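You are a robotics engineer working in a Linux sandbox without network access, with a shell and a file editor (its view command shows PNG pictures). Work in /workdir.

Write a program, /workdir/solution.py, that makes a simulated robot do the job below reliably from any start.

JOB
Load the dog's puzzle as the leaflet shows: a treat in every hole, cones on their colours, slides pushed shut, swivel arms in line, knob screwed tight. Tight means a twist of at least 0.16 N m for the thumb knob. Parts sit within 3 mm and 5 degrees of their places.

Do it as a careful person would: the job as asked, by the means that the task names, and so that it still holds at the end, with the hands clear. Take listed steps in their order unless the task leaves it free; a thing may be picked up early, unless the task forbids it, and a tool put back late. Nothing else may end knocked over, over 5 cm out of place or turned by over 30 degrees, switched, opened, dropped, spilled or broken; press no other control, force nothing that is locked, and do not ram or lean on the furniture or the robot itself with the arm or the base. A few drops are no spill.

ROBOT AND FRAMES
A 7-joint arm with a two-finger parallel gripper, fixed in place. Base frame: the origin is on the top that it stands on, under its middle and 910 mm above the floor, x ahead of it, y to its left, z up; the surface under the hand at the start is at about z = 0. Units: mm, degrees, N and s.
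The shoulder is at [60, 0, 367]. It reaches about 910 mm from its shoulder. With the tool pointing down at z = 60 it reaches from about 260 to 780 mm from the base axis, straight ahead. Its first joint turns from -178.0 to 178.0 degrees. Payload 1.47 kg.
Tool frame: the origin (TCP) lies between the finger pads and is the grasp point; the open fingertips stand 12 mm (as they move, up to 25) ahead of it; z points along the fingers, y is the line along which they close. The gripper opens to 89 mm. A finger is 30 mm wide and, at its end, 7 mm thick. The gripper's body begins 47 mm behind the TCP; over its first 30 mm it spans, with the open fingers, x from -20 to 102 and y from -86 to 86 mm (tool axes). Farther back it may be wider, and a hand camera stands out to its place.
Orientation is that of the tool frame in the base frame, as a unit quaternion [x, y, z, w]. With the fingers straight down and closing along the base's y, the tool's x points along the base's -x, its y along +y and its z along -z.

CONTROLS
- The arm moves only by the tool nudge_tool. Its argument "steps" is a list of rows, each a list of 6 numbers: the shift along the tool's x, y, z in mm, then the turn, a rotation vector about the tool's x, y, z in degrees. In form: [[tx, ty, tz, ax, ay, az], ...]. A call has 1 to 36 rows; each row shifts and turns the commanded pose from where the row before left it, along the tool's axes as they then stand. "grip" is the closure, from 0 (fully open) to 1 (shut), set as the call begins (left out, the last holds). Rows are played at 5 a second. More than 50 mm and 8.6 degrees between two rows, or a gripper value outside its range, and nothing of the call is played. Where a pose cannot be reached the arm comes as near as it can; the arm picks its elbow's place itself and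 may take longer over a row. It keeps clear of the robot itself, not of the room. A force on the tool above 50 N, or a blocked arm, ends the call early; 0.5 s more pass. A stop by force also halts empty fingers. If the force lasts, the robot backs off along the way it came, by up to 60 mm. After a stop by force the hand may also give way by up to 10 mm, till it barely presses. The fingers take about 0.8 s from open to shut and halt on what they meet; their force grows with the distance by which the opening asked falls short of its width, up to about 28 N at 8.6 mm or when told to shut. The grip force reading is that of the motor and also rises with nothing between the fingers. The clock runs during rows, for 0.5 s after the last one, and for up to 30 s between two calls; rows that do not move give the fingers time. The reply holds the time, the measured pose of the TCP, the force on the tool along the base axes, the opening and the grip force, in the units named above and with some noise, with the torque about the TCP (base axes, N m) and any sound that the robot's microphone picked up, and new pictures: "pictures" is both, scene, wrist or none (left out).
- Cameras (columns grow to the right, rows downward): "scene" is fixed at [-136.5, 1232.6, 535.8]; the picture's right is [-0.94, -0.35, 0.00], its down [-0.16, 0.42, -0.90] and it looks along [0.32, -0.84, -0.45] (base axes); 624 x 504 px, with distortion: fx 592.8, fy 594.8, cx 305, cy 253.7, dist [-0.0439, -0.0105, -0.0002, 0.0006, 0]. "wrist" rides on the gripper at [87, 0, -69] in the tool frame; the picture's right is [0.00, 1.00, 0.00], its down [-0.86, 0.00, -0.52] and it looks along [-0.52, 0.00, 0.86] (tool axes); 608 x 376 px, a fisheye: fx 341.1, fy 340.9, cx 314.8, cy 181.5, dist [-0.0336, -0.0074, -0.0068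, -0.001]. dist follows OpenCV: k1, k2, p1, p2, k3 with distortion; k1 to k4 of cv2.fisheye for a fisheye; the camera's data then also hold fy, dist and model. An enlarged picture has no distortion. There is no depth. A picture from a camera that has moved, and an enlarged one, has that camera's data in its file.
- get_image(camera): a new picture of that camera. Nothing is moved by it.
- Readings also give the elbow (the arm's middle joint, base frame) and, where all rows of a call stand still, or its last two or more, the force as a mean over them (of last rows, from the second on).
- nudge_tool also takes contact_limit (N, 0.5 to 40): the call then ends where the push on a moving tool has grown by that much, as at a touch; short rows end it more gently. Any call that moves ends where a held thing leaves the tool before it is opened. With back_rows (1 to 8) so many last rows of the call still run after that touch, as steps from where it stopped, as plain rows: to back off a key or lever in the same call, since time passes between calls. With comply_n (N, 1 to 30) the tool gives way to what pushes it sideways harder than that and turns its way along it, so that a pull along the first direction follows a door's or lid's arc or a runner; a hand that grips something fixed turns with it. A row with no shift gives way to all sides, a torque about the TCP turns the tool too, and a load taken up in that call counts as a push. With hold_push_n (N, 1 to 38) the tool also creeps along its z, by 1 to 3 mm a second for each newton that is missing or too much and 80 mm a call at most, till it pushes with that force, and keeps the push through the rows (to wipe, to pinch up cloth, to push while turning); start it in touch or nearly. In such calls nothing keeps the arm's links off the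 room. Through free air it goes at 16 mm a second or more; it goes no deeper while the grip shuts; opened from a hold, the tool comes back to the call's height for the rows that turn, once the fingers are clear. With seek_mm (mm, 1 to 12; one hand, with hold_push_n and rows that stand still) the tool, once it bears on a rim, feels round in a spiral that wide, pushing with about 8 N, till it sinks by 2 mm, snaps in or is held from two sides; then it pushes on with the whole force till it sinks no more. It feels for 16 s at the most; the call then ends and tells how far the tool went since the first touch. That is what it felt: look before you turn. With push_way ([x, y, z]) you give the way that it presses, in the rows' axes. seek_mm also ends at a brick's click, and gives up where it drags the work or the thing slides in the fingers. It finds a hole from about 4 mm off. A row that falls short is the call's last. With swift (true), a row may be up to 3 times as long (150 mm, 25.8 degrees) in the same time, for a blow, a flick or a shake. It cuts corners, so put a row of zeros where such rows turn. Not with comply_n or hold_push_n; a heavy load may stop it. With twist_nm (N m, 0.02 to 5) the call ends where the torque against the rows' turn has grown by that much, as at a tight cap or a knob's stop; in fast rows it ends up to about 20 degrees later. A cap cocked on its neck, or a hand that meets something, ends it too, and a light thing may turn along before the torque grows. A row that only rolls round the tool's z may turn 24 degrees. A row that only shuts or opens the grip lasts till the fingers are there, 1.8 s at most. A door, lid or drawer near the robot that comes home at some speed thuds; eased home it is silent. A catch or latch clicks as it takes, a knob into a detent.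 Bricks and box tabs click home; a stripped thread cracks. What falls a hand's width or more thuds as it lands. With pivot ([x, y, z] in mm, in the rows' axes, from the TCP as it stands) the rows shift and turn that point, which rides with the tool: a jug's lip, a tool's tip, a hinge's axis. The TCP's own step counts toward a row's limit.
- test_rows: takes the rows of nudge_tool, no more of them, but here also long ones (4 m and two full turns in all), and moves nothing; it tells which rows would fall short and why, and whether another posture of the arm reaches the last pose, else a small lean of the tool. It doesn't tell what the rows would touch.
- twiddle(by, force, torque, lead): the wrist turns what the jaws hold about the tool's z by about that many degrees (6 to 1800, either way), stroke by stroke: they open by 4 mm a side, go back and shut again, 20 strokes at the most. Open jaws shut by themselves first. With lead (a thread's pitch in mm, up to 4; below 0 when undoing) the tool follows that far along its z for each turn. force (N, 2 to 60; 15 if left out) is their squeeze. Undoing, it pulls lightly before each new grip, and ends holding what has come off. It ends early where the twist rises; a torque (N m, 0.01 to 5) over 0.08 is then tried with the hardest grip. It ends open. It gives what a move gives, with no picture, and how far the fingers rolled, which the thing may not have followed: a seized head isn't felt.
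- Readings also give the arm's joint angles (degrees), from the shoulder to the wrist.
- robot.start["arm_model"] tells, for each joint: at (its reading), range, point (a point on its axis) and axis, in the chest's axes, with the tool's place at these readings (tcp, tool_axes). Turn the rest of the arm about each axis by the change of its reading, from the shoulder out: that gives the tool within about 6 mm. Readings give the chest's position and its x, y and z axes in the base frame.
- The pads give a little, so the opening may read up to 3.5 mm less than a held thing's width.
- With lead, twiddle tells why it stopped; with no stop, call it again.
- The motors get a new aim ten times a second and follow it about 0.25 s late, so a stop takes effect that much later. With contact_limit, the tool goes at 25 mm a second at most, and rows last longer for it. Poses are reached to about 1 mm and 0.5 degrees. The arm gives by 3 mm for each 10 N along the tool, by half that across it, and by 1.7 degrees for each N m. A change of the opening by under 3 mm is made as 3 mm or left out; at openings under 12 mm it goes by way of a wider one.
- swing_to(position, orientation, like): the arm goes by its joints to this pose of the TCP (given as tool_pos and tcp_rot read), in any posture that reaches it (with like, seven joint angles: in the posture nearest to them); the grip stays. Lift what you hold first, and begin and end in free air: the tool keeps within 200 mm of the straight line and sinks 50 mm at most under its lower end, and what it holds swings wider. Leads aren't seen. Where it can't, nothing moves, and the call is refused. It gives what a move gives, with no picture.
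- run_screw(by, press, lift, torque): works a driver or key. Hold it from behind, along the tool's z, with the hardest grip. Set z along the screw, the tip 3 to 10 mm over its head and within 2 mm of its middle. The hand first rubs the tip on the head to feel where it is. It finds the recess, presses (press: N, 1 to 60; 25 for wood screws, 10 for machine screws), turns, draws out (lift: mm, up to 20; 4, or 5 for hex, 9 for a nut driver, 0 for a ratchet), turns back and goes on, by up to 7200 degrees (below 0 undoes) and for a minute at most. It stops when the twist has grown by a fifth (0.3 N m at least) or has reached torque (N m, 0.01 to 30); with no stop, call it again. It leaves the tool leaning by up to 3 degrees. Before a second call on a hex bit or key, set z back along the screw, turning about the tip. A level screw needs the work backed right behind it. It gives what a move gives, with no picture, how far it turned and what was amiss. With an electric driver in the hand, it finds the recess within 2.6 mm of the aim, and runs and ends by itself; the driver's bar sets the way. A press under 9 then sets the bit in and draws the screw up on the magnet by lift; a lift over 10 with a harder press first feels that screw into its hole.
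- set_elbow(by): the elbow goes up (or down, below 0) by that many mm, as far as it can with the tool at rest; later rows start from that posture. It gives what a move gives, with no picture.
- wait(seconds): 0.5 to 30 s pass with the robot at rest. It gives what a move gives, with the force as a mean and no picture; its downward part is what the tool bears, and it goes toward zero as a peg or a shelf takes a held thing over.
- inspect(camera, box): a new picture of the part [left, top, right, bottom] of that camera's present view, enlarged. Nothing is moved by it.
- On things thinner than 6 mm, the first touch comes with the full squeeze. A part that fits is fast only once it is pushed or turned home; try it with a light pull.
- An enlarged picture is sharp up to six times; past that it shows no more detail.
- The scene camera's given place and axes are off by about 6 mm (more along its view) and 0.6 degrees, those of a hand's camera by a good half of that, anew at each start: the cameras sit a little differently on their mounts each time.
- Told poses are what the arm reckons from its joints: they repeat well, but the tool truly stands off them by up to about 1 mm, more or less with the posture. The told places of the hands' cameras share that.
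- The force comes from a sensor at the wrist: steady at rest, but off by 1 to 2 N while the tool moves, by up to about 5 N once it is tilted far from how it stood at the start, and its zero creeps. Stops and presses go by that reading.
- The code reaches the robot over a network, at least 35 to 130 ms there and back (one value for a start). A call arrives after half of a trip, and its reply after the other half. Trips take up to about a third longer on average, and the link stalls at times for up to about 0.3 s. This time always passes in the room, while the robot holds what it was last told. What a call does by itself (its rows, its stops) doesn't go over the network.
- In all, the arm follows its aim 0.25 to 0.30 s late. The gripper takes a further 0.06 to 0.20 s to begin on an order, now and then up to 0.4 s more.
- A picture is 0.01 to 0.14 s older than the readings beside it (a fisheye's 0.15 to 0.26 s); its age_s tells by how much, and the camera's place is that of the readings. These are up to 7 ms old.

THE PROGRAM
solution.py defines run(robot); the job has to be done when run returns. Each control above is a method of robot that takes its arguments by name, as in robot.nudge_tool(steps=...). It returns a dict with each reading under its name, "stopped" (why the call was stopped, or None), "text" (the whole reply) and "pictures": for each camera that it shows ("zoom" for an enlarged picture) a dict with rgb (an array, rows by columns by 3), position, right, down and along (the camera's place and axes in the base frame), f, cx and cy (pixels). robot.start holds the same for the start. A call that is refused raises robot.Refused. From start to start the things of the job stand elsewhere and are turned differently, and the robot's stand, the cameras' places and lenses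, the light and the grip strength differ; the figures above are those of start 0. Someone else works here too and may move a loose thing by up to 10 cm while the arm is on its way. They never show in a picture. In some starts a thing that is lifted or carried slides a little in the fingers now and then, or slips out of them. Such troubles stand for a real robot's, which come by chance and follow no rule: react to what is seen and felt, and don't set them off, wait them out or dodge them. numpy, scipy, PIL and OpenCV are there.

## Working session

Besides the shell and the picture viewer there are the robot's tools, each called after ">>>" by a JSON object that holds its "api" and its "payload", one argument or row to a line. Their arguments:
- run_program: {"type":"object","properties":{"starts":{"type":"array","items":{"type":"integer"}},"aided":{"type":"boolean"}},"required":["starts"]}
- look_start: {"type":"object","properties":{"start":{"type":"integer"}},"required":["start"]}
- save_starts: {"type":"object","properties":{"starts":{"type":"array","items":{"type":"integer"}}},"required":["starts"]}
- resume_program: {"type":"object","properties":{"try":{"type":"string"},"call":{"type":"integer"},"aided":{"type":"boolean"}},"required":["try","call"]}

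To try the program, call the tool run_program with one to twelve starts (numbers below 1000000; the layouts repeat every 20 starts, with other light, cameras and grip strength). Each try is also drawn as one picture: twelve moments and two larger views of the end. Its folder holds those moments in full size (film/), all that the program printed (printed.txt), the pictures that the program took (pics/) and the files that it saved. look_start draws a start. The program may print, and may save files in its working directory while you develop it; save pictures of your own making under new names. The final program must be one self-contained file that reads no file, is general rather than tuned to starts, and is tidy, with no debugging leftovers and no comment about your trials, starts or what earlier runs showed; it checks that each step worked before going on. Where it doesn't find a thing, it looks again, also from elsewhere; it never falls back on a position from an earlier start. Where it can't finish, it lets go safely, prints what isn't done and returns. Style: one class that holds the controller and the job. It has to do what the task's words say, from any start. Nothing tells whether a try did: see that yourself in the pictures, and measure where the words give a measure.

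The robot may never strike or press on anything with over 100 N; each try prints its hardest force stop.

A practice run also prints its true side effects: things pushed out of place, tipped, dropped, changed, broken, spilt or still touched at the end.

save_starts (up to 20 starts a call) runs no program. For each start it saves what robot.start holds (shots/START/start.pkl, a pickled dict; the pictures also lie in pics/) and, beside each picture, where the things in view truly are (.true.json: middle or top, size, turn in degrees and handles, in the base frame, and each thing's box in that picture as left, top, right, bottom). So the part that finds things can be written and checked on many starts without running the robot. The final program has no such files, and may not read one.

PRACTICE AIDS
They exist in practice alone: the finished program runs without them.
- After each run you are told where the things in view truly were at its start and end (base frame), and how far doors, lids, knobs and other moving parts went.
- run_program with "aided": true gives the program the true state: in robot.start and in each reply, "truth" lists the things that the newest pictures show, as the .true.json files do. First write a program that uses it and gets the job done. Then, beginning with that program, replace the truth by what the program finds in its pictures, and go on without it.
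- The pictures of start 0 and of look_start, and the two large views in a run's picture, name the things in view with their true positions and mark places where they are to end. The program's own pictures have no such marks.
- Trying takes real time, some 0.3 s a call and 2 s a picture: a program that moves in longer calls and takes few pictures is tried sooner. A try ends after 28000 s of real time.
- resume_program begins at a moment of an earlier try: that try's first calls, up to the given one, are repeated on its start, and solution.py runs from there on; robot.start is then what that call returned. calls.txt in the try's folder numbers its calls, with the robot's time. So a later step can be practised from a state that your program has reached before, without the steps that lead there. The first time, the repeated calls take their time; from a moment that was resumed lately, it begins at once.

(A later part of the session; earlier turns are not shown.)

>>> {"api": "run_program", "payload": {
  "starts": [8,9,7,11,2,3]
}}

```text
start 8: the program ran to its end; ended at 929 s after 579 calls; force stops 0; side effects: none; picture: runs/019_start8/film.png
truly, at the start (base frame, mm): dog puzzle base middle [236.0, -116.0, 52.0], turned -136.0 degrees; dog treat middle [537.0, 405.0, 8.0], turned -24.0 degrees; dog treat middle [463.0, 287.0, 8.0], turned 164.0 degrees; dog treat middle [499.0, 223.0, 18.0], turned 161.0 degrees; dog treat middle [373.0, 46.0, 8.0], turned 149.0 degrees; dog treat middle [440.0, -27.0, 8.0], turned -122.0 degrees; dog treat middle [152.0, 97.0, 8.0], turned 22.0 degrees; dog treat middle [296.0, 120.0, 8.0], turned 102.0 degrees; dog treat middle [656.0, 107.0, 18.0], turned 90.0 degrees; dog treat middle [644.0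, 265.0, 8.0], turned -97.0 degrees; dog treat middle [421.0, 74.0, 8.0], turned 99.0 degrees; red cone middle [730.0, 27.0, 25.0], turned 46.0 degrees; yellow cone middle [303.0, 231.0, 25.0], turned 55.0 degrees; green cone middle [500.0, -77.0, 25.0], turned 43.0 degrees; blue cone middle [694.0, 151.0, 35.0], turned -80.0 degrees; slide cover middle [-31.0, -410.0, 24.0], turned -175.0 degrees
truly, at the end (base frame, mm): dog puzzle base middle [236.0, -116.0, 52.0], turned -136.0 degrees; dog treat middle [537.0, 405.0, 8.0], turned -24.0 degrees; dog treat middle [463.0, 287.0, 8.0], turned 164.0 degrees; dog treat middle [248.0, -12.0, 15.0], turned 170.0 degrees; dog treat middle [206.0, -243.0, 27.0], turned 136.0 degrees; dog treat middle [161.0, -196.0, 27.0], turned 139.0 degrees; dog treat middle [152.0, 97.0, 8.0], turned 22.0 degrees; dog treat middle [320.0, -43.0, 27.0], turned 106.0 degrees; dog treat middle [655.0, 107.0, 18.0], turned 90.0 degrees; dog treat middle [510.0, 161.0, 18.0], turned -72.0 degrees; dog treat middle [365.0, -90.0, 27.0], turned 94.0 degrees; red cone middle [730.0, 27.0, 25.0], turned 46.0 degrees; yellow cone middle [303.0, 231.0, 25.0], turned 55.0 degrees; green cone middle [500.0, -77.0, 25.0], turned 43.0 degrees; blue cone middle [694.0, 151.0, 35.0], turned -80.0 degrees; slide cover middle [-31.0, -410.0, 24.0], turned -175.0 degrees
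Not done: treat under the right slide, left slide, right slide, blue cone, green cone, yellow cone, red cone, lower swivel arm, left treat in the lower arm, right treat in the lower arm, upper swivel arm, left treat in the upper arm, right treat in the upper arm, lid, knob
928.9 s 579 calls 153 cpu {'straight': 89, 'glide': 256, 'swing': 115}

start 9: the program ran to its end; ended at 2254 s after 1536 calls; force stops 0; side effects: none; picture: runs/019_start9/film.png
truly, at the start (base frame, mm): dog puzzle base middle [266.0, 98.0, 52.0], turned -87.0 degrees; dog treat middle [172.0, 465.0, 18.0], turned -87.0 degrees; dog treat middle [127.0, 705.0, 8.0], turned 47.0 degrees; dog treat middle [137.0, 304.0, 8.0], turned 130.0 degrees; dog treat middle [107.0, 355.0, 8.0], turned 8.0 degrees; dog treat middle [278.0, 293.0, 8.0], turned -139.0 degrees; dog treat middle [416.0, 88.0, 8.0], turned -76.0 degrees; dog treat middle [208.0, 578.0, 18.0], turned -117.0 degrees; dog treat middle [161.0, 534.0, 18.0], turned -166.0 degrees; dog treat middle [53.0, 648.0, 8.0], turned 28.0 degrees; red cone middle [16.0, 231.0, 25.0], turned -124.0 degrees; yellow cone middle [7.0, 456.0, 25.0], turned -162.0 degrees; green cone middle [38.0, 338.0, 25.0], turned -37.0 degrees; blue cone middle [448.0, 443.0, 21.0], turned 33.0 degrees; slide cover middle [206.0, -350.0, 14.0], turned -29.0 degrees; slide cover middle [210.0, -120.0, 24.0], turned -123.0 degrees
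truly, at the end (base frame, mm): dog puzzle base middle [266.0, 98.0, 52.0], turned -87.0 degrees; dog treat middle [536.0, 486.0, 8.0], turned -3.0 degrees; dog treat middle [172.0, 465.0, 18.0], turned -87.0 degrees; dog treat middle [446.0, 7.0, 8.0], turned -81.0 degrees; dog treat middle [53.0, 648.0, 8.0], turned 28.0 degrees; red cone middle [265.0, 208.0, 49.0], turned 149.0 degrees; yellow cone middle [329.0, 212.0, 49.0], turned -163.0 degrees; green cone middle [342.0, -8.0, 49.0], turned -113.0 degrees; blue cone middle [276.0, -12.0, 49.0], turned -165.0 degrees; slide cover middle [205.0, 14.0, 40.0], turned 93.0 degrees; slide cover middle [196.0, 176.0, 40.0], turned -87.0 degrees; swivel arm middle [306.0, 100.0, 46.0], turned 93.0 degrees; swivel arm middle [50.0, 341.0, 12.0], turned -90.0 degrees; swivel cover middle [411.0, -143.0, 16.0], turned -115.0 degrees; thumb knob middle [365.0, -254.0, 22.0], turned -44.0 degrees
Not done: lower swivel arm, left treat in the lower arm, right treat in the lower arm, upper swivel arm, left treat in the upper arm, right treat in the upper arm, lid, knob
2253.5 s 1535 calls 222 cpu {'straight': 256, 'glide': 401, 'swing': 334}

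start 7: the program ran to its end; ended at 2075 s after 1185 calls; force stops 0; side effects: none; picture: runs/019_start7/film.png
truly, at the start (base frame, mm): dog puzzle base middle [278.0, 145.0, 52.0], turned -80.0 degrees; dog treat middle [566.0, 607.0, 8.0], turned 46.0 degrees; dog treat middle [461.0, 445.0, 8.0], turned 178.0 degrees; dog treat middle [195.0, 619.0, 18.0], turned -83.0 degrees; dog treat middle [44.0, 324.0, 8.0], turned -57.0 degrees; dog treat middle [225.0, 519.0, 18.0], turned -19.0 degrees; dog treat middle [510.0, 523.0, 8.0], turned -29.0 degrees; dog treat middle [209.0, 361.0, 8.0], turned -168.0 degrees; dog treat middle [172.0, 559.0, 18.0], turned 137.0 degrees; dog treat middle [241.0, 642.0, 18.0], turned 110.0 degrees; dog treat middle [8.0, 533.0, 8.0], turned -77.0 degrees; red cone middle [285.0, 360.0, 25.0], turned -153.0 degrees; yellow cone middle [133.0, 743.0, 25.0], turned 67.0 degrees; green cone middle [442.0, 385.0, 25.0], turned -39.0 degrees; blue cone middle [358.0, 405.0, 25.0], turned 148.0 degrees; slide cover middle [246.0, -228.0, 24.0], turned -91.0 degrees
truly, at the end (base frame, mm): dog puzzle base middle [278.0, 145.0, 52.0], turned -80.0 degrees; red cone middle [263.0, 254.0, 49.0], turned -157.0 degrees; yellow cone middle [327.0, 266.0, 49.0], turned 64.0 degrees; green cone middle [366.0, 49.0, 49.0], turned 118.0 degrees; blue cone middle [302.0, 37.0, 49.0], turned 144.0 degrees; slide cover middle [199.0, 213.0, 40.0], turned 100.0 degrees; slide cover middle [226.0, 53.0, 40.0], turned -80.0 degrees; swivel arm middle [317.0, 152.0, 46.0], turned -80.0 degrees; swivel arm middle [317.0, 152.0, 69.0], turned 100.0 degrees; swivel cover middle [317.0, 152.0, 86.0], turned -80.0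 degrees; thumb knob middle [317.0, 152.0, 104.0], turned -166.0 degrees; dog puzzle leaflet middle [616.0, 243.0, 133.0], turned -97.0 degrees
The puzzle is loaded.
2074.5 s 1185 calls 191 cpu {'straight': 255, 'glide': 440, 'swing': 330}

start 11: the program ran to its end; ended at 2061 s after 1159 calls; force stops 0; side effects: none; picture: runs/019_start11/film.png
truly, at the start (base frame, mm): dog puzzle base middle [260.0, 79.0, 52.0], turned -92.0 degrees; dog treat middle [266.0, 654.0, 8.0], turned 43.0 degrees; dog treat middle [261.0, 470.0, 18.0], turned -100.0 degrees; dog treat middle [408.0, 592.0, 18.0], turned -51.0 degrees; dog treat middle [228.0, 275.0, 8.0], turned 44.0 degrees; dog treat middle [243.0, 385.0, 12.0], turned -108.0 degrees; dog treat middle [456.0, 352.0, 8.0], turned -162.0 degrees; dog treat middle [410.0, 214.0, 8.0], turned 119.0 degrees; dog treat middle [320.0, 347.0, 8.0], turned 168.0 degrees; dog treat middle [491.0, 406.0, 8.0], turned -94.0 degrees; dog treat middle [114.0, 643.0, 8.0], turned 37.0 degrees; red cone middle [244.0, 715.0, 25.0], turned 155.0 degrees; yellow cone middle [77.0, 359.0, 25.0], turned -69.0 degrees; green cone middle [607.0, 449.0, 25.0], turned -99.0 degrees; blue cone middle [152.0, 330.0, 25.0], turned 168.0 degrees; slide cover middle [234.0, -347.0, 24.0], turned -173.0 degrees
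truly, at the end (base frame, mm): dog puzzle base middle [260.0, 79.0, 52.0], turned -92.0 degrees; red cone middle [268.0, 189.0, 49.0], turned 54.0 degrees; yellow cone middle [333.0, 187.0, 49.0], turned -77.0 degrees; green cone middle [326.0, -33.0, 49.0], turned 165.0 degrees; blue cone middle [261.0, -31.0, 49.0], turned -145.0 degrees; slide cover middle [197.0, 162.0, 40.0], turned -92.0 degrees; slide cover middle [192.0, 0.0, 40.0], turned -92.0 degrees; swivel arm middle [300.0, 78.0, 69.0], turned -92.0 degrees; swivel arm middle [299.0, 78.0, 46.0], turned 88.0 degrees; swivel cover middle [300.0, 77.0, 86.0], turned 88.0 degrees; thumb knob middle [299.0, 78.0, 104.0], turned -118.0 degrees; dog puzzle leaflet middle [654.0, 197.0, 133.0], turned -89.0 degrees
The puzzle is loaded.
2061.2 s 1159 calls 211 cpu {'straight': 242, 'glide': 348, 'swing': 426}

start 2: the program ran to its end; ended at 1753 s after 1016 calls; force stops 0; side effects: none; picture: runs/019_start2/film.png
truly, at the start (base frame, mm): dog puzzle base middle [246.0, 91.0, 52.0], turned -94.0 degrees; dog treat middle [454.0, 262.0, 8.0], turned 23.0 degrees; dog treat middle [493.0, 519.0, 8.0], turned 90.0 degrees; dog treat middle [171.0, 501.0, 18.0], turned 83.0 degrees; dog treat middle [8.0, 362.0, 8.0], turned -39.0 degrees; dog treat middle [335.0, 548.0, 18.0], turned 3.0 degrees; dog treat middle [432.0, 313.0, 8.0], turned 100.0 degrees; dog treat middle [175.0, 598.0, 18.0], turned 71.0 degrees; dog treat middle [231.0, 659.0, 8.0], turned -21.0 degrees; dog treat middle [74.0, 266.0, 8.0], turned -12.0 degrees; dog treat middle [113.0, 394.0, 8.0], turned -133.0 degrees; red cone middle [393.0, 418.0, 35.0], turned 38.0 degrees; yellow cone middle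 [126.0, 305.0, 25.0], turned 88.0 degrees; green cone middle [311.0, 433.0, 35.0], turned 33.0 degrees; blue cone middle [459.0, 168.0, 25.0], turned 162.0 degrees; slide cover middle [466.0, -364.0, 14.0], turned 59.0 degrees
truly, at the end (base frame, mm): dog puzzle base middle [246.0, 91.0, 52.0], turned -94.0 degrees; red cone middle [258.0, 200.0, 49.0], turned 33.0 degrees; yellow cone middle [324.0, 196.0, 49.0], turned 82.0 degrees; green cone middle [307.0, -23.0, 49.0], turned 29.0 degrees; blue cone middle [243.0, -19.0, 49.0], turned 40.0 degrees; slide cover middle [186.0, 176.0, 40.0], turned 86.0 degrees; slide cover middle [175.0, 15.0, 40.0], turned 86.0 degrees; swivel arm middle [285.0, 89.0, 46.0], turned -94.0 degrees; swivel arm middle [286.0, 89.0, 69.0], turned 86.0 degrees; swivel cover middle [286.0, 89.0, 86.0], turned 85.0 degrees; thumb knob middle [285.0, 88.0, 104.0], turned -18.0 degrees; dog puzzle leaflet middle [631.0, 230.0, 133.0], turned -99.0 degrees
The puzzle is loaded.
1752.6 s 1016 calls 169 cpu {'straight': 195, 'glide': 378, 'swing': 273}

start 3: the program ran to its end; ended at 1189 s after 788 calls; force stops 0; side effects: none; picture: runs/019_start3/film.png
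truly, at the start (base frame, mm): dog puzzle base middle [220.0, 235.0, 52.0], turned -90.0 degrees; dog treat middle [124.0, 651.0, 18.0], turned 93.0 degrees; dog treat middle [33.0, 531.0, 8.0], turned -110.0 degrees; dog treat middle [228.0, 448.0, 8.0], turned -18.0 degrees; dog treat middle [134.0, 596.0, 18.0], turned 1.0 degrees; dog treat middle [338.0, 517.0, 8.0], turned -22.0 degrees; dog treat middle [427.0, 645.0, 8.0], turned 28.0 degrees; dog treat middle [365.0, 699.0, 18.0], turned 136.0 degrees; dog treat middle [-14.0, 647.0, 8.0], turned -115.0 degrees; dog treat middle [132.0, 723.0, 18.0], turned 87.0 degrees; dog treat middle [398.0, 357.0, 8.0], turned -80.0 degrees; red cone middle [117.0, 451.0, 25.0], turned -95.0 degrees; yellow cone middle [331.0, 448.0, 25.0], turned 27.0 degrees; green cone middle [13.0, 398.0, 25.0], turned 115.0 degrees; blue cone middle [282.0, 672.0, 35.0], turned 111.0 degrees; slide cover middle [407.0, 24.0, 14.0], turned 79.0 degrees
truly, at the end (base frame, mm): dog puzzle base middle [220.0, 235.0, 52.0], turned -90.0 degrees; dog treat middle [124.0, 651.0, 18.0], turned 93.0 degrees; dog treat middle [260.0, 271.0, 46.0], turned -100.0 degrees; dog treat middle [260.0, 200.0, 46.0], turned 132.0 degrees; dog treat middle [-14.0, 647.0, 8.0], turned -115.0 degrees; red cone middle [226.0, 345.0, 49.0], turned -166.0 degrees; yellow cone middle [290.0, 345.0, 49.0], turned 27.0 degrees; green cone middle [290.0, 125.0, 49.0], turned 40.0 degrees; blue cone middle [225.0, 125.0, 49.0], turned -167.0 degrees; slide cover middle [155.0, 316.0, 40.0], turned 90.0 degrees; slide cover middle [155.0, 154.0, 40.0], turned -90.0 degrees; swivel arm middle [160.0, -20.0, 22.0], turned -89.0 degrees; swivel arm middle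 [260.0, 235.0, 46.0], turned 90.0 degrees; swivel cover middle [356.0, -59.0, 16.0], turned 175.0 degrees; thumb knob middle [246.0, -9.0, 22.0], turned -59.0 degrees; biscuit barrel lid middle [590.0, -50.0, 189.0], turned -120.0 degrees
Not done: upper swivel arm, left treat in the upper arm, right treat in the upper arm, lid, knob
1188.7 s 788 calls 159 cpu {'straight': 154, 'glide': 186, 'swing': 272}
```

```bash
cd /workdir; python sum.py 019 900
```

```text
== 019_start11 The puzzle is loaded. | 2061.2 s 1159 calls 211 cpu {'straight': 242, 'glide': 348, 'swing': 426}
  L210 left slide #295: seat:v88=.29 seat:v90=.36 seat:v92=.42 MISFITinf
  L273 right slide #364: held:v104=.39 low-
  L329 blue cone #428: pick:v115=.07 pick- SLIP#460 PLACE- LOOK held:v139=.67 held:v139=.42 held:v139=.61
  L461 red cone #614: THUD#638 LEG- trav- lineup- PLACE- LOOK cost188 aside+
  L540 lower tarm #746: low-
  L573 left t lower arm #784: seat:v213=.27 seat:v213=.71 seat:v213=.45 seat:v213=.54 seat:v213=.29 seat:v213=.53 seat:v213=.38
  L714 right t upper arm #953: meas:v246=.37 trav- pick-
  L755 lid #1007: THUD#1032 LEG- trav- lineup- PLACE- LOOK cost109
  L810 knob #1106: seat:v294=.61 seat:v294=.36 seat:v294=.41 seat:v294=.35 seat:v294=.24 seat:v294=.31 seat:v294=.19 seat:v296=.56 seat:v296=.56 seat:v296=.20 seat:v296=.24 seat:v296=.21 seat:v296=.25 seat:v296=.31 seat:v298=.53 seat:v298=.52 seat:v298=.65 seat:v298=.44 seat:v298=.34 seat:v298=.32 seat:v298=.21
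== 019_start2 The puzzle is loaded. | 1752.6 s 1016 calls 169 cpu {'straight': 195, 'glide': 378, 'swing': 273}
  L180 t right slide #253: cost62 SLIP#273 PLACE- LOOK cost61 held:v92=.33 held:v92=.58 held:v92=.49 held:v92=.37 held:v92=.53 held:v92=.32 seat:v94=.35 seat:v94=.43 seat:v94=.30 seat:v94=.41
  L245 left slide #352: held:v102=.54
  L292 right slide #405: held:v114=.37
  L577 upper tarm #737: SLIP#757 PLACE- LOOK
  L697 lid #911: low- low- low- low-
== 019_start3 l arm, left treat in the upper arm, right treat in the upper arm, lid, knob | 1188.7 s 788 calls 159 cpu {'straight': 154, 'glide': 186, 'swing': 272}
  L173 t right slide #244: seat:v77=.54 seat:v77=.41
  L300 blue cone #393: low- lineup-
  L551 upper tarm #679: NOPLAN NOPLAN NOPLAN NOPLAN NOPLAN NOPLAN NOPLAN NOPLAN NOPLAN seat:v212=.00 seat:v212=.00 seat:v212=.00 seat:v212=.00 seat:v212=.00 seat:v212=.00 seat:v212=.00
== 019_start7 The puzzle is loaded. | 2074.5 s 1185 calls 191 cpu {'straight': 255, 'glide': 440, 'swing': 330}
  L338 green cone #433: THUD#456 LEG- trav- lineup- PLACE- LOOK cost175 low- held:v137=.70 held:v137=.65 held:v137=.66 held:v137=.46 held:v137=.68 held:v137=.53 held:v137=.35 low- low- low- low- held:v139=.71 held:v139=.68 held:v139=.71 held:v139=.34 held:v139=.68 held:v139=.51 held:v139=.32 low- held:v141=.69 held:v141=.65 held:v141=.67 held:v141=.61 held:v141=.40 held:v141=.63 held:v141=.35 low- low- low- low- held:v143=.56 held:v143=.59 held:v143=.49 held:v143=.60 held:v143=.60 held:v143=.31 noput lineup- noput PLACE- aside+ meas:v149=.47
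  L588 lower tarm #707: SLIP#728 PLACE- LOOK
  L706 upper tarm #885: low- low- low- low-
  L853 knob #1063: cost152 held:v269=.28 aside+ cost151 aside+
== 019_start8 vel arm, left treat in the upper arm, right treat in the upper arm, lid, knob | 928.9 s 579 calls 153 cpu {'straight': 89, 'glide': 256, 'swing': 115}
  L15 t blue cone #69: LEG- trav-
  L155 t left slide #233: pick-
  L199 t right slide #292: cost79 aside+ cost108 aside+ cost148 lineup- noput PLACE- held:v93=.35 held:v93=.27 held:v93=.42 held:v93=.62 held:v93=.33 held:v93=.44 held:v93=.51 held:v93=.41 aside+ cost208 aside+ cost208 aside+ cost208 aside+ cost208 aside+ cost208 aside+ cost208 aside+
== 019_start9  arm, left treat in the upper arm, right treat in the upper arm, lid, knob | 2253.5 s 1535 calls 222 cpu {'straight': 256, 'glide': 401, 'swing': 334}
  L111 t red cone #183: pick-
  L190 t right slide #281: cost61 pick:v78=.08 pick-
  L280 right slide #395: held:v108=.51
  L330 blue cone #451: meas:v116=.51 meas:v118=.57 meas:v120=.49 study- meas:v124=.48 meas:v126=.45 cost176 held:v130=.41 held:v130=.45 held:v130=.38 held:v130=.32 held:v130=.34 held:v131=.38 held:v131=.37 held:v131=.44 held:v131=.39 held:v131=.20 aside+ cost178 refused aside+
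  L534 lower tarm #710: SLIP#734 PLACE- LOOK low- low- low- low- SLIP#820 low- PLACE- LOOK cost186 aside+ cost214 aside+ cost214 aside+ low- low- low- low- low- low- low- low- low- low- low- low- low- low- low- low- low- low- low- low- low- low- low- low- low- low- low- low- low- low- low- low- PLACE- aside+ low- low- low- low- low- low- low- low- low- low- low- low- low- low- low- low- low- low- low- low- low- low- low- low- low- low- low- low- low- low- low- low- PLACE- aside+ low- low- low- low- low- low- low- low- low- low- low- low- low- low- low- low- low- low- low- low- low- low- low- low- low- low- low- low- low- low- low- low- PLACE- aside+ low- low- low- low- low- low- low- low- low- low- low- low- low- low- low- low- low- low- low- low- low- low- low- low- low- low- low- low- low- low- low- low- PLACE- aside+
```

```bash
cd /workdir; L(){ sed -n "$2p" runs/$1/log.txt | grep -v "best_put\|see_held  \|see_base  \|^ *<line_up -> <\|>line_up\|<study\|>study\|>pick" | cut -c1-${3:-150}; }; L 019_start9 534,625
```

```text
>fill lower swivel arm @1210.5 #710
    leg curved tight 3/10 cost 4 5s -> True <[329.5  43.8 165.2] y-48.4 t7.7>
    measure {kind=arm pose=<[ 279.8 -157.1   10.1] y90.0 t0.1> merit=2.26} [v180,v182] -> 1.00 (0.2)
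  plan {kind=arm pose=<[ 280.9 -156.7   10. ] y90.0 t0.0> merit=2.00} lower swivel arm 0 -> {cost=10.30 hold=<[ 4.1  0.  31. ] y0.0 t10.0> direct=True
    . #723 nudge_tool g=0.39 [297.7, -124.5, 166.4] F[1.7, 0.2, 0.4] w53.6 0.0N   
    leg curved tight 4/23 cost 6 11s -> True <[ 280.9 -160.7   80.6] y-90.0 t10.0>
    fit pick [v183] 1.00 d[-0.4  0.7  0.2  0.   0.   0. ]
    lower <[ 280.5 -160.1   41.2] y-90.0 t10.0> -> True (0.0)
    . #732 nudge_tool g=0.57 [279.9, -159.8, 40.1] F[1.2, 0.0, 1.5] w46.0 27.8N   
    . #734 nudge_tool g=-1.00 [280.5, -159.9, 85.4] F[1.5, 0.1, 0.2] w35.6 0.0N stopped in row 3: the held thing left the tool; the commanded pose is 
  <pick -> True (0.1)
  >place lower swivel arm @1252.0 #734
  <place -> False (0.0)
  >look_round 0 @1252.0 #734
    . #735 nudge_tool g=0.00 [280.6, -160.0, 85.3] F[1.6, 0.1, 0.3] w88.8 0.0N   
    leg curved tight 2/12 cost 167 7s -> True <[-90.4 413.6 420. ] y110.0 t12.0>
    leg curved tight 5/12 cost 310 7s -> True <[ 60.1 540.1 420. ] y90.0 t40.0>
  <look_round -> True (8.4)
    measure {kind=arm pose=<[ 324.  -349.    -0.3] y2.5 t0.4> merit=2.18} [v196,v198] -> 1.00 (0.1)
  plan {kind=arm pose=<[ 323.9 -348.7   -0.2] y2.5 t0.0> merit=2.00} lower swivel arm 1 -> {cost=13.03 hold=<[ 0.   0.  37.3] y0.0 t0.0> direct=True} 
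    . #781 nudge_tool g=0.39 [289.5, -362.2, 156.5] F[1.6, 0.1, 0.1] w53.6 0.2N   
    fit pick [v199] 1.00 d[-0.2 -0.9 -0.1 -0.   0.  -0. ]
    lower <[ 323.7 -349.5   37.1] y2.5 t0.0> -> True (0.0)
    . #790 nudge_tool g=0.57 [324.4, -349.6, 37.5] F[1.3, -0.2, 0.3] w46.0 27.5N   
  <pick -> True (0.2)
  >place lower swivel arm @1340.3 #792
      leg curved tight 2/10 cost 3 6s -> True <[394.1 -79.8 334.4] y50.1 t0.1>
      fit see_base [v200] 0.98 d[ 0.9  0.6 -0.6 -0.  -0.   0. ]
      fit see_held [v201] 0.99 d[ 0.5 -0.2 -5.6 -0.  -0.1 -0.1]
    . #806 nudge_tool g=-1.00 [305.5, 100.2, 135.2] F[1.3, 0.0, 1.0] w46.0 27.8N stopped in row 6: the force on the tool changed by as much as was ask
    lower <[305.3 100.4  77.1] y93.1 t0.1> 1 -> False (0.0)
    . #807 nudge_tool g=-1.00 [305.7, 100.3, 135.2] F[0.4, -0.3, 2.8] w46.0 28.0N stopped in row 2: the force on the tool changed by as much as was as
    lower <[305.5 100.2  77.1] y93.1 t0.1> 1 -> False (0.0)
    . #808 nudge_tool g=-1.00 [305.7, 100.3, 135.2] F[1.2, 0.0, 1.4] w46.0 27.8N stopped in row 2: the force on the tool changed by as much as was ask
    lower <[305.7 100.3  77.1] y93.1 t0.1> 1 -> False (0.0)
    . #809 nudge_tool g=-1.00 [305.6, 100.3, 134.8] F[1.2, 0.8, -0.4] w46.0 27.6N stopped in row 2: the force on the tool changed by as much as was as
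    lower <[305.7 100.3  77.1] y93.1 t0.1> 1 -> False (0.0)
      fit see_base [v202] 0.98 d[ 0.2  0.2  0.1 -0.  -0.  -0. ]
      fit see_held [v203] 0.97 d[ 0.1  0.1  0.3  0.1  0.3 -0.1]
    . #820 nudge_tool g=-1.00 [305.2, 100.4, 98.5] F[1.4, -0.2, 0.4] w38.0 0.1N stopped in row 14: the held thing left the tool; the commanded pose is
    lower <[305.  100.8  76.9] y93.1 t0.2> 1 -> False (0.0)
  <place -> False (0.7)
  >look_round 0 @1376.5 #822
    . #823 nudge_tool g=0.00 [304.6, 100.5, 164.3] F[1.6, -0.1, 0.2] w88.8 0.0N   
    leg curved tight 2/10 cost 150 6s -> True <[-90.4 413.6 420. ] y110.0 t12.0>
    leg curved tight 2/8 cost 89 6s -> True <[210.6 413.6 420. ] y70.0 t12.0>
  <look_round -> True (8.1)
    measure {kind=arm pose=<[ 284.9 -155.5   10.5] y89.5 t1.3> merit=2.14} [v216,v218] -> 1.00 (0.2)
  plan {kind=arm pose=<[ 285.5 -156.9   10.1] y89.5 t0.0> merit=2.00} lower swivel arm 2 -> {cost=186.03 hold=<[ 0.   0.  27.3] y0.0 t0.0> direct=Fals
    . #871 nudge_tool g=0.39 [320.7, -168.1, 167.0] F[1.5, -0.2, 0.7] w53.6 0.1N   
    leg curved tight 4/17 cost 6 5s -> True <[ 285.5 -156.9   78.4] y-90.5 t0.0>
    fit pick [v219] 1.00 d[-0.2  0.9 -0.   0.   0.  -0. ]
    lower <[ 285.4 -156.    37.4] y-90.5 t0.0> -> True (0.0)
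    . #879 nudge_tool g=0.57 [285.3, -156.1, 38.1] F[1.6, -0.2, 0.6] w46.0 27.3N   
  <pick -> True (0.1)
  >set_aside  @1466.7 #881
    fit see_held [v220] 1.00 d[-0.2  0.3 -0.9  0.2 -0.  -0.1]
    leg curved tight 2/11 cost 3 7s -> True <[290.2 479.8 402.4] y-89.9 t0.2>
    fit see_held [v221] 0.99 d[-0.2 -0.1  0.2  0.   0.1  0. ]
    . #894 nudge_tool g=-1.00 [290.5, 479.3, 37.6] F[1.6, -0.2, 0.8] w46.0 27.8N stopped in row 9: the force on the tool changed by as much as was ask
    lower <[290.4 479.9  38. ] y-89.9 t0.2> 6 -> True (0.0)
    . #895 nudge_tool g=0.40 [290.5, 479.3, 37.6] F[1.7, 0.0, 0.9] w53.6 0.1N   
  <set_aside -> True (0.5)
    leg curved tight 9/13 cost 14 8s -> True <[208.5 549.2 126.7] y-40.0 t130.0>
    measure {kind=arm pose=<[290. 480.  10.] y-90.0 t0.0> merit=2.00} [v223,v225] -> 1.00 (0.1)
  plan {kind=arm pose=<[290.  479.7   9.2] y-89.9 t0.0> merit=2.00} lower swivel arm 3 -> {cost=214.13 hold=<[ 0.   0.  29.3] y0.0 t0.0> direct=False}
```

```bash
cd /workdir; L(){ sed -n "$2p" runs/$1/log.txt | grep -v "best_put\|see_held  \|see_base  \|^ *<line_up -> <\|>line_up\|<study\|>study\|>pick\|leg .*True" | cut -c1-${3:-150}; }; L 019_start7 350,392; echo; L 019_start11 222,250; echo; L 019_start8 240,275 175
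```

```text
  >place green cone @715.9 #454
      . #456 nudge_tool g=-1.00 [449.3, 249.4, 300.9] F[0.4, 0.0, 0.0] w38.1 0.1N stopped in row 8: the held thing left the tool; the commanded pose i
      leg curved tight 12/13 cost 20 8s -> False <[365.6  49.5 280. ] y145.6 t0.0>
      travel failed <[365.6  49.5 160. ] y145.6 t0.0>
    <line_up -> None (0.2)
  <place -> False (0.3)
  >look_round 0 @732.2 #457
    . #458 nudge_tool g=0.00 [451.6, 266.0, 299.4] F[0.1, 0.2, 0.2] w88.7 0.1N   
  <look_round -> True (9.8)
    measure {kind=green pose=<[458.8 193.1   4.1] y0.3 t3.1> merit=1.35} [v129,v131] -> 0.87 (1.3)
  plan {kind=green pose=<[451.5 175.2  23.3] y-107.9 t92.5> merit=2.00} green cone 1 -> {cost=174.80 hold=<[-16.6   0.   37.9] y0.0 t120.0> direct=Tru
    . #506 nudge_tool g=0.44 [419.2, 259.9, 232.5] F[0.3, 0.3, 0.2] w50.0 0.1N   
    fit pick [v132] 0.91 d[ 0.5  0.1 -0.9 -0.  -0.  -0. ]
    lower <[459.7 213.4  36.8] y63.4 t35.5> -> True (0.0)
    . #513 nudge_tool g=0.57 [460.2, 213.5, 36.8] F[0.5, 0.1, 0.5] w41.1 17.5N   
  <pick -> True (0.3)
  >place green cone @838.0 #515
      fit see_base [v133] 0.95 d[ 0.9  0.4  0.4  0.  -0.  -0.1]
      fit see_base [v134] 0.95 d[ 0.2  0.5 -0.4  0.  -0.   0. ]
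      fit see_held [v135] 0.79 d[ 1.8 -1.1 -1.8 -4.2 -3.4 -0. ]
      fit see_held [v135] 0.93 d[ 1.8 -1.1  1.9  3.5  3.4  0. ]
    . #533 nudge_tool g=-1.00 [376.7, 37.0, 72.5] F[-0.1, 0.3, -0.4] w41.1 18.1N stopped in row 5: the force on the tool changed by as much as was ask
    lower <[376.3  37.1  64.8] y131.1 t124.8> 1 -> False (0.0)

  <pick -> True (0.1)
  >place left slide @518.3 #316
      fit see_base [v84] 0.88 d[ 0.4 -0.7  0.6 -0.   0.   0. ]
      fit see_base [v85] 0.93 d[ 0.2  0.2  0.  -0.  -0.  -0. ]
      fit see_held [v86] 0.97 d[ 1.   0.6 -0.1  0.  -0.4 -0.2]
    lower <[197.9 102.6  66.3] y58.4 t20.3> 1 -> True (0.0)
    . #331 nudge_tool g=0.74 [197.5, 102.4, 66.0] F[0.3, 0.0, 0.1] w22.9 0.1N   
    >push_shut left slide <[194.   95.5  26.6] y-91.9 t0.0> @542.8 #332
      . #333 nudge_tool g=0.91 [197.8, 102.5, 110.6] F[0.3, 0.4, 0.5] w7.9 0.0N   
      best_push <[194.   95.5  26.6] y88.1 t0.0> <[196.1 160.8  26.5] y88.1 t0.0> -> [<[209.3  71.3  72.9] y161.3 t20.0>,<[211.6 142.6  72.8] y161.3 t
      lower <[209.3  71.3  72.9] y161.3 t20.0> -> True (0.0)
      >misfit left slide @565.1 #340
        fit see_base [v87] 0.86 d[ 0.2  1.  -0.5 -0.  -0.   0. ]
        fit see_seat [v88] 0.29 d[0.7 0.8 0.6 0.6 0.2 0. ]
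        see_seat left slide -> None (0.1)
        fit see_base [v89] 0.87 d[-0.1 -0.1  0.   0.  -0.  -0. ]
        fit see_seat [v90] 0.36 d[ 0.2  0.7  0.4  0.7 -0.2 -0.1]
        see_seat left slide -> None (0.1)

    . #352 nudge_tool g=-1.00 [530.5, 181.4, 38.9] F[0.4, -0.1, 0.2] w21.2 3.8N stopped in row 7: the force on the tool changed by as much as was asked; the commanded pose now
    lower <[530.4 181.4  40.1] y30.0 t0.4> 1.50 -> True (0.0)
    . #353 nudge_tool g=0.67 [530.5, 181.4, 38.8] F[0.4, 0.0, -0.1] w28.8 0.0N   
  <set_aside -> True (0.3)
    measure {kind=treat pose=<[530. 180.  10.] y30.0 t0.0> merit=2.00} [v88,v90] -> 0.91 (0.2)
  plan {kind=treat pose=<[531.7 181.2  10.5] y34.0 t0.0> merit=2.00} treat under the right slide 2 -> {cost=147.97 hold=<[11.1  0.  31.6] y0.0 t20.0> direct=True} (4.5)
    . #364 nudge_tool g=0.66 [501.3, 204.3, 163.1] F[0.3, -0.6, -0.5] w28.8 0.0N   
    fit pick [v91] 0.98 d[-0.4 -0.7  0.  -0.   0.  -0. ]
    lower <[540.5 186.7  42.1] y34.0 t20.0> -> True (0.0)
    . #372 nudge_tool g=0.78 [540.2, 186.3, 42.6] F[0.5, -0.7, 0.0] w21.2 5.8N   
  <pick -> True (0.2)
  >place treat under the right slide @603.8 #374
      fit see_base [v92] 0.96 d[ 0.1  1.   0.2 -0.   0.   0. ]
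    <line_up -> None (0.3)
  <place -> False (0.4)
  >set_aside  @628.6 #383
    fit see_held [v93] 0.35 d[-0.3  0.1 -1.2 -8.4 -7.9  0. ]
    fit see_held [v93] 0.27 d[ 0.9 -1.6  2.4  1.2  1.1  0. ]
    fit see_held [v93] 0.42 d[-1.7  0.3  0.7 -5.5 -5.4  0. ]
    fit see_held [v93] 0.62 d[-3.   1.9  2.4  8.5  7.7 -0.1]
    fit see_held [v93] 0.33 d[-0.7  0.1  0.6 -0.3 -0.3  0. ]
    fit see_held [v93] 0.44 d[-0.6 -0.6  3.1  3.3  3.1 -0. ]
    fit see_held [v93] 0.51 d[-0.4 -1.1  0.2  0.8  0.5 -0. ]
    fit see_held [v93] 0.41 d[-0.4  0.   0.5  1.   1.  -0. ]
```

```bash
cd /workdir; python show.py 019_start11 88:s6 90:s6 92:s6 294:s19 296:s19 298:s19; cp pics/a.png pics/b.png; python t12.py 019_start7:green:129,131 019_start7:green:135 019_start7:green:137 019_start7:green:139 019_start7:green:143 019_start8:treat:93 019_start9:blue:130; sed -n 250,262p runs/019_start11/log.txt | cut -c1-150; grep -B1 -A3 "v92\] 0.96" runs/019_start8/log.txt | cut -c1-200;  grep -n "^38[0-3]" runs/019_start8/calls.txt | cut -c1-300
```

```text
019_start7:green:129,131 0.43 [456.27 196.67   8.71] 5.2 [-2.56  3.59  4.56  4.34  0.15  1.56]
019_start7:green:135 0.82 [368.18  48.51  50.7 ] 5.6 [ 1.99 -1.   -1.68 -4.06 -3.88 -3.22]
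019_start7:green:137 0.72 [366.57  49.08  49.35] 0.8 [-0.13 -0.98 -2.76 -0.89  0.05 -0.41]
019_start7:green:139 0.79 [369.56  46.81  55.6 ] 6.9 [ 1.9  -2.55  3.98 -4.91 -5.01 -1.52]
019_start7:green:143 0.87 [365.05  51.48  46.06] 0.9 [-0.62  1.12 -5.66  0.14  0.6   1.1 ]
019_start8:treat:93 0.96 [ 132.15 -125.59   98.19] 10.9 [-2.34  1.08  4.34  7.56  8.02 -2.37]
019_start9:blue:130 0.77 [425.59 438.98  76.89] 121.8 [-1.54 -0.87 -1.17  2.11 -0.02  0.42]
        see_seat left slide -> None (0.1)
        fit see_base [v91] 0.91 d[-0.2 -1.   0.6 -0.1  0.   0.1]
        see_base  -> True (0.1)
        fit see_seat [v92] 0.42 d[ 0.8 -0.2  0.1 -0.9  0.4 -0.2]
        see_seat left slide -> None (0.1)
      <misfit -> inf (0.8)
      best_push <[193.9  95.4  26.7] y88.2 t0.1> <[195.9 160.7  26.6] y88.2 t0.1> -> [<[209.2  71.2  73. ] y161.4 t20.0>,<[211.5 142.5  72.9] y161.4 t
      lower <[209.2  71.2  73. ] y161.4 t20.0> -> True (0.0)
      >misfit left slide @599.8 #359
        fit see_base [v93] 0.86 d[ 0.4  0.6 -0.4 -0.  -0.  -0. ]
        see_base  -> True (0.1)
        fit see_seat [v94] 0.92 d[ 0.9  0.8 -0.5  0.  -0.1 -0. ]
        see_seat left slide -> [ 0.9  0.8 -0.5  0.  -0.1 -0. ] (0.1)
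      leg curved tight 6/10 cost 11 9s -> True <[ 141.1 -133.3  161.5] y-46.5 t20.0>
      fit see_base [v92] 0.96 d[ 0.1  1.   0.2 -0.   0.   0. ]
      see_base  -> True (0.1)
    <line_up -> None (0.3)
    best_put {cost=arr(24,)} -> None (0.0)
380:380 624.9 s nudge_tool
381:381 626.0 s wait
382:382 626.1 s inspect
383:383 628.6 s nudge_tool
```

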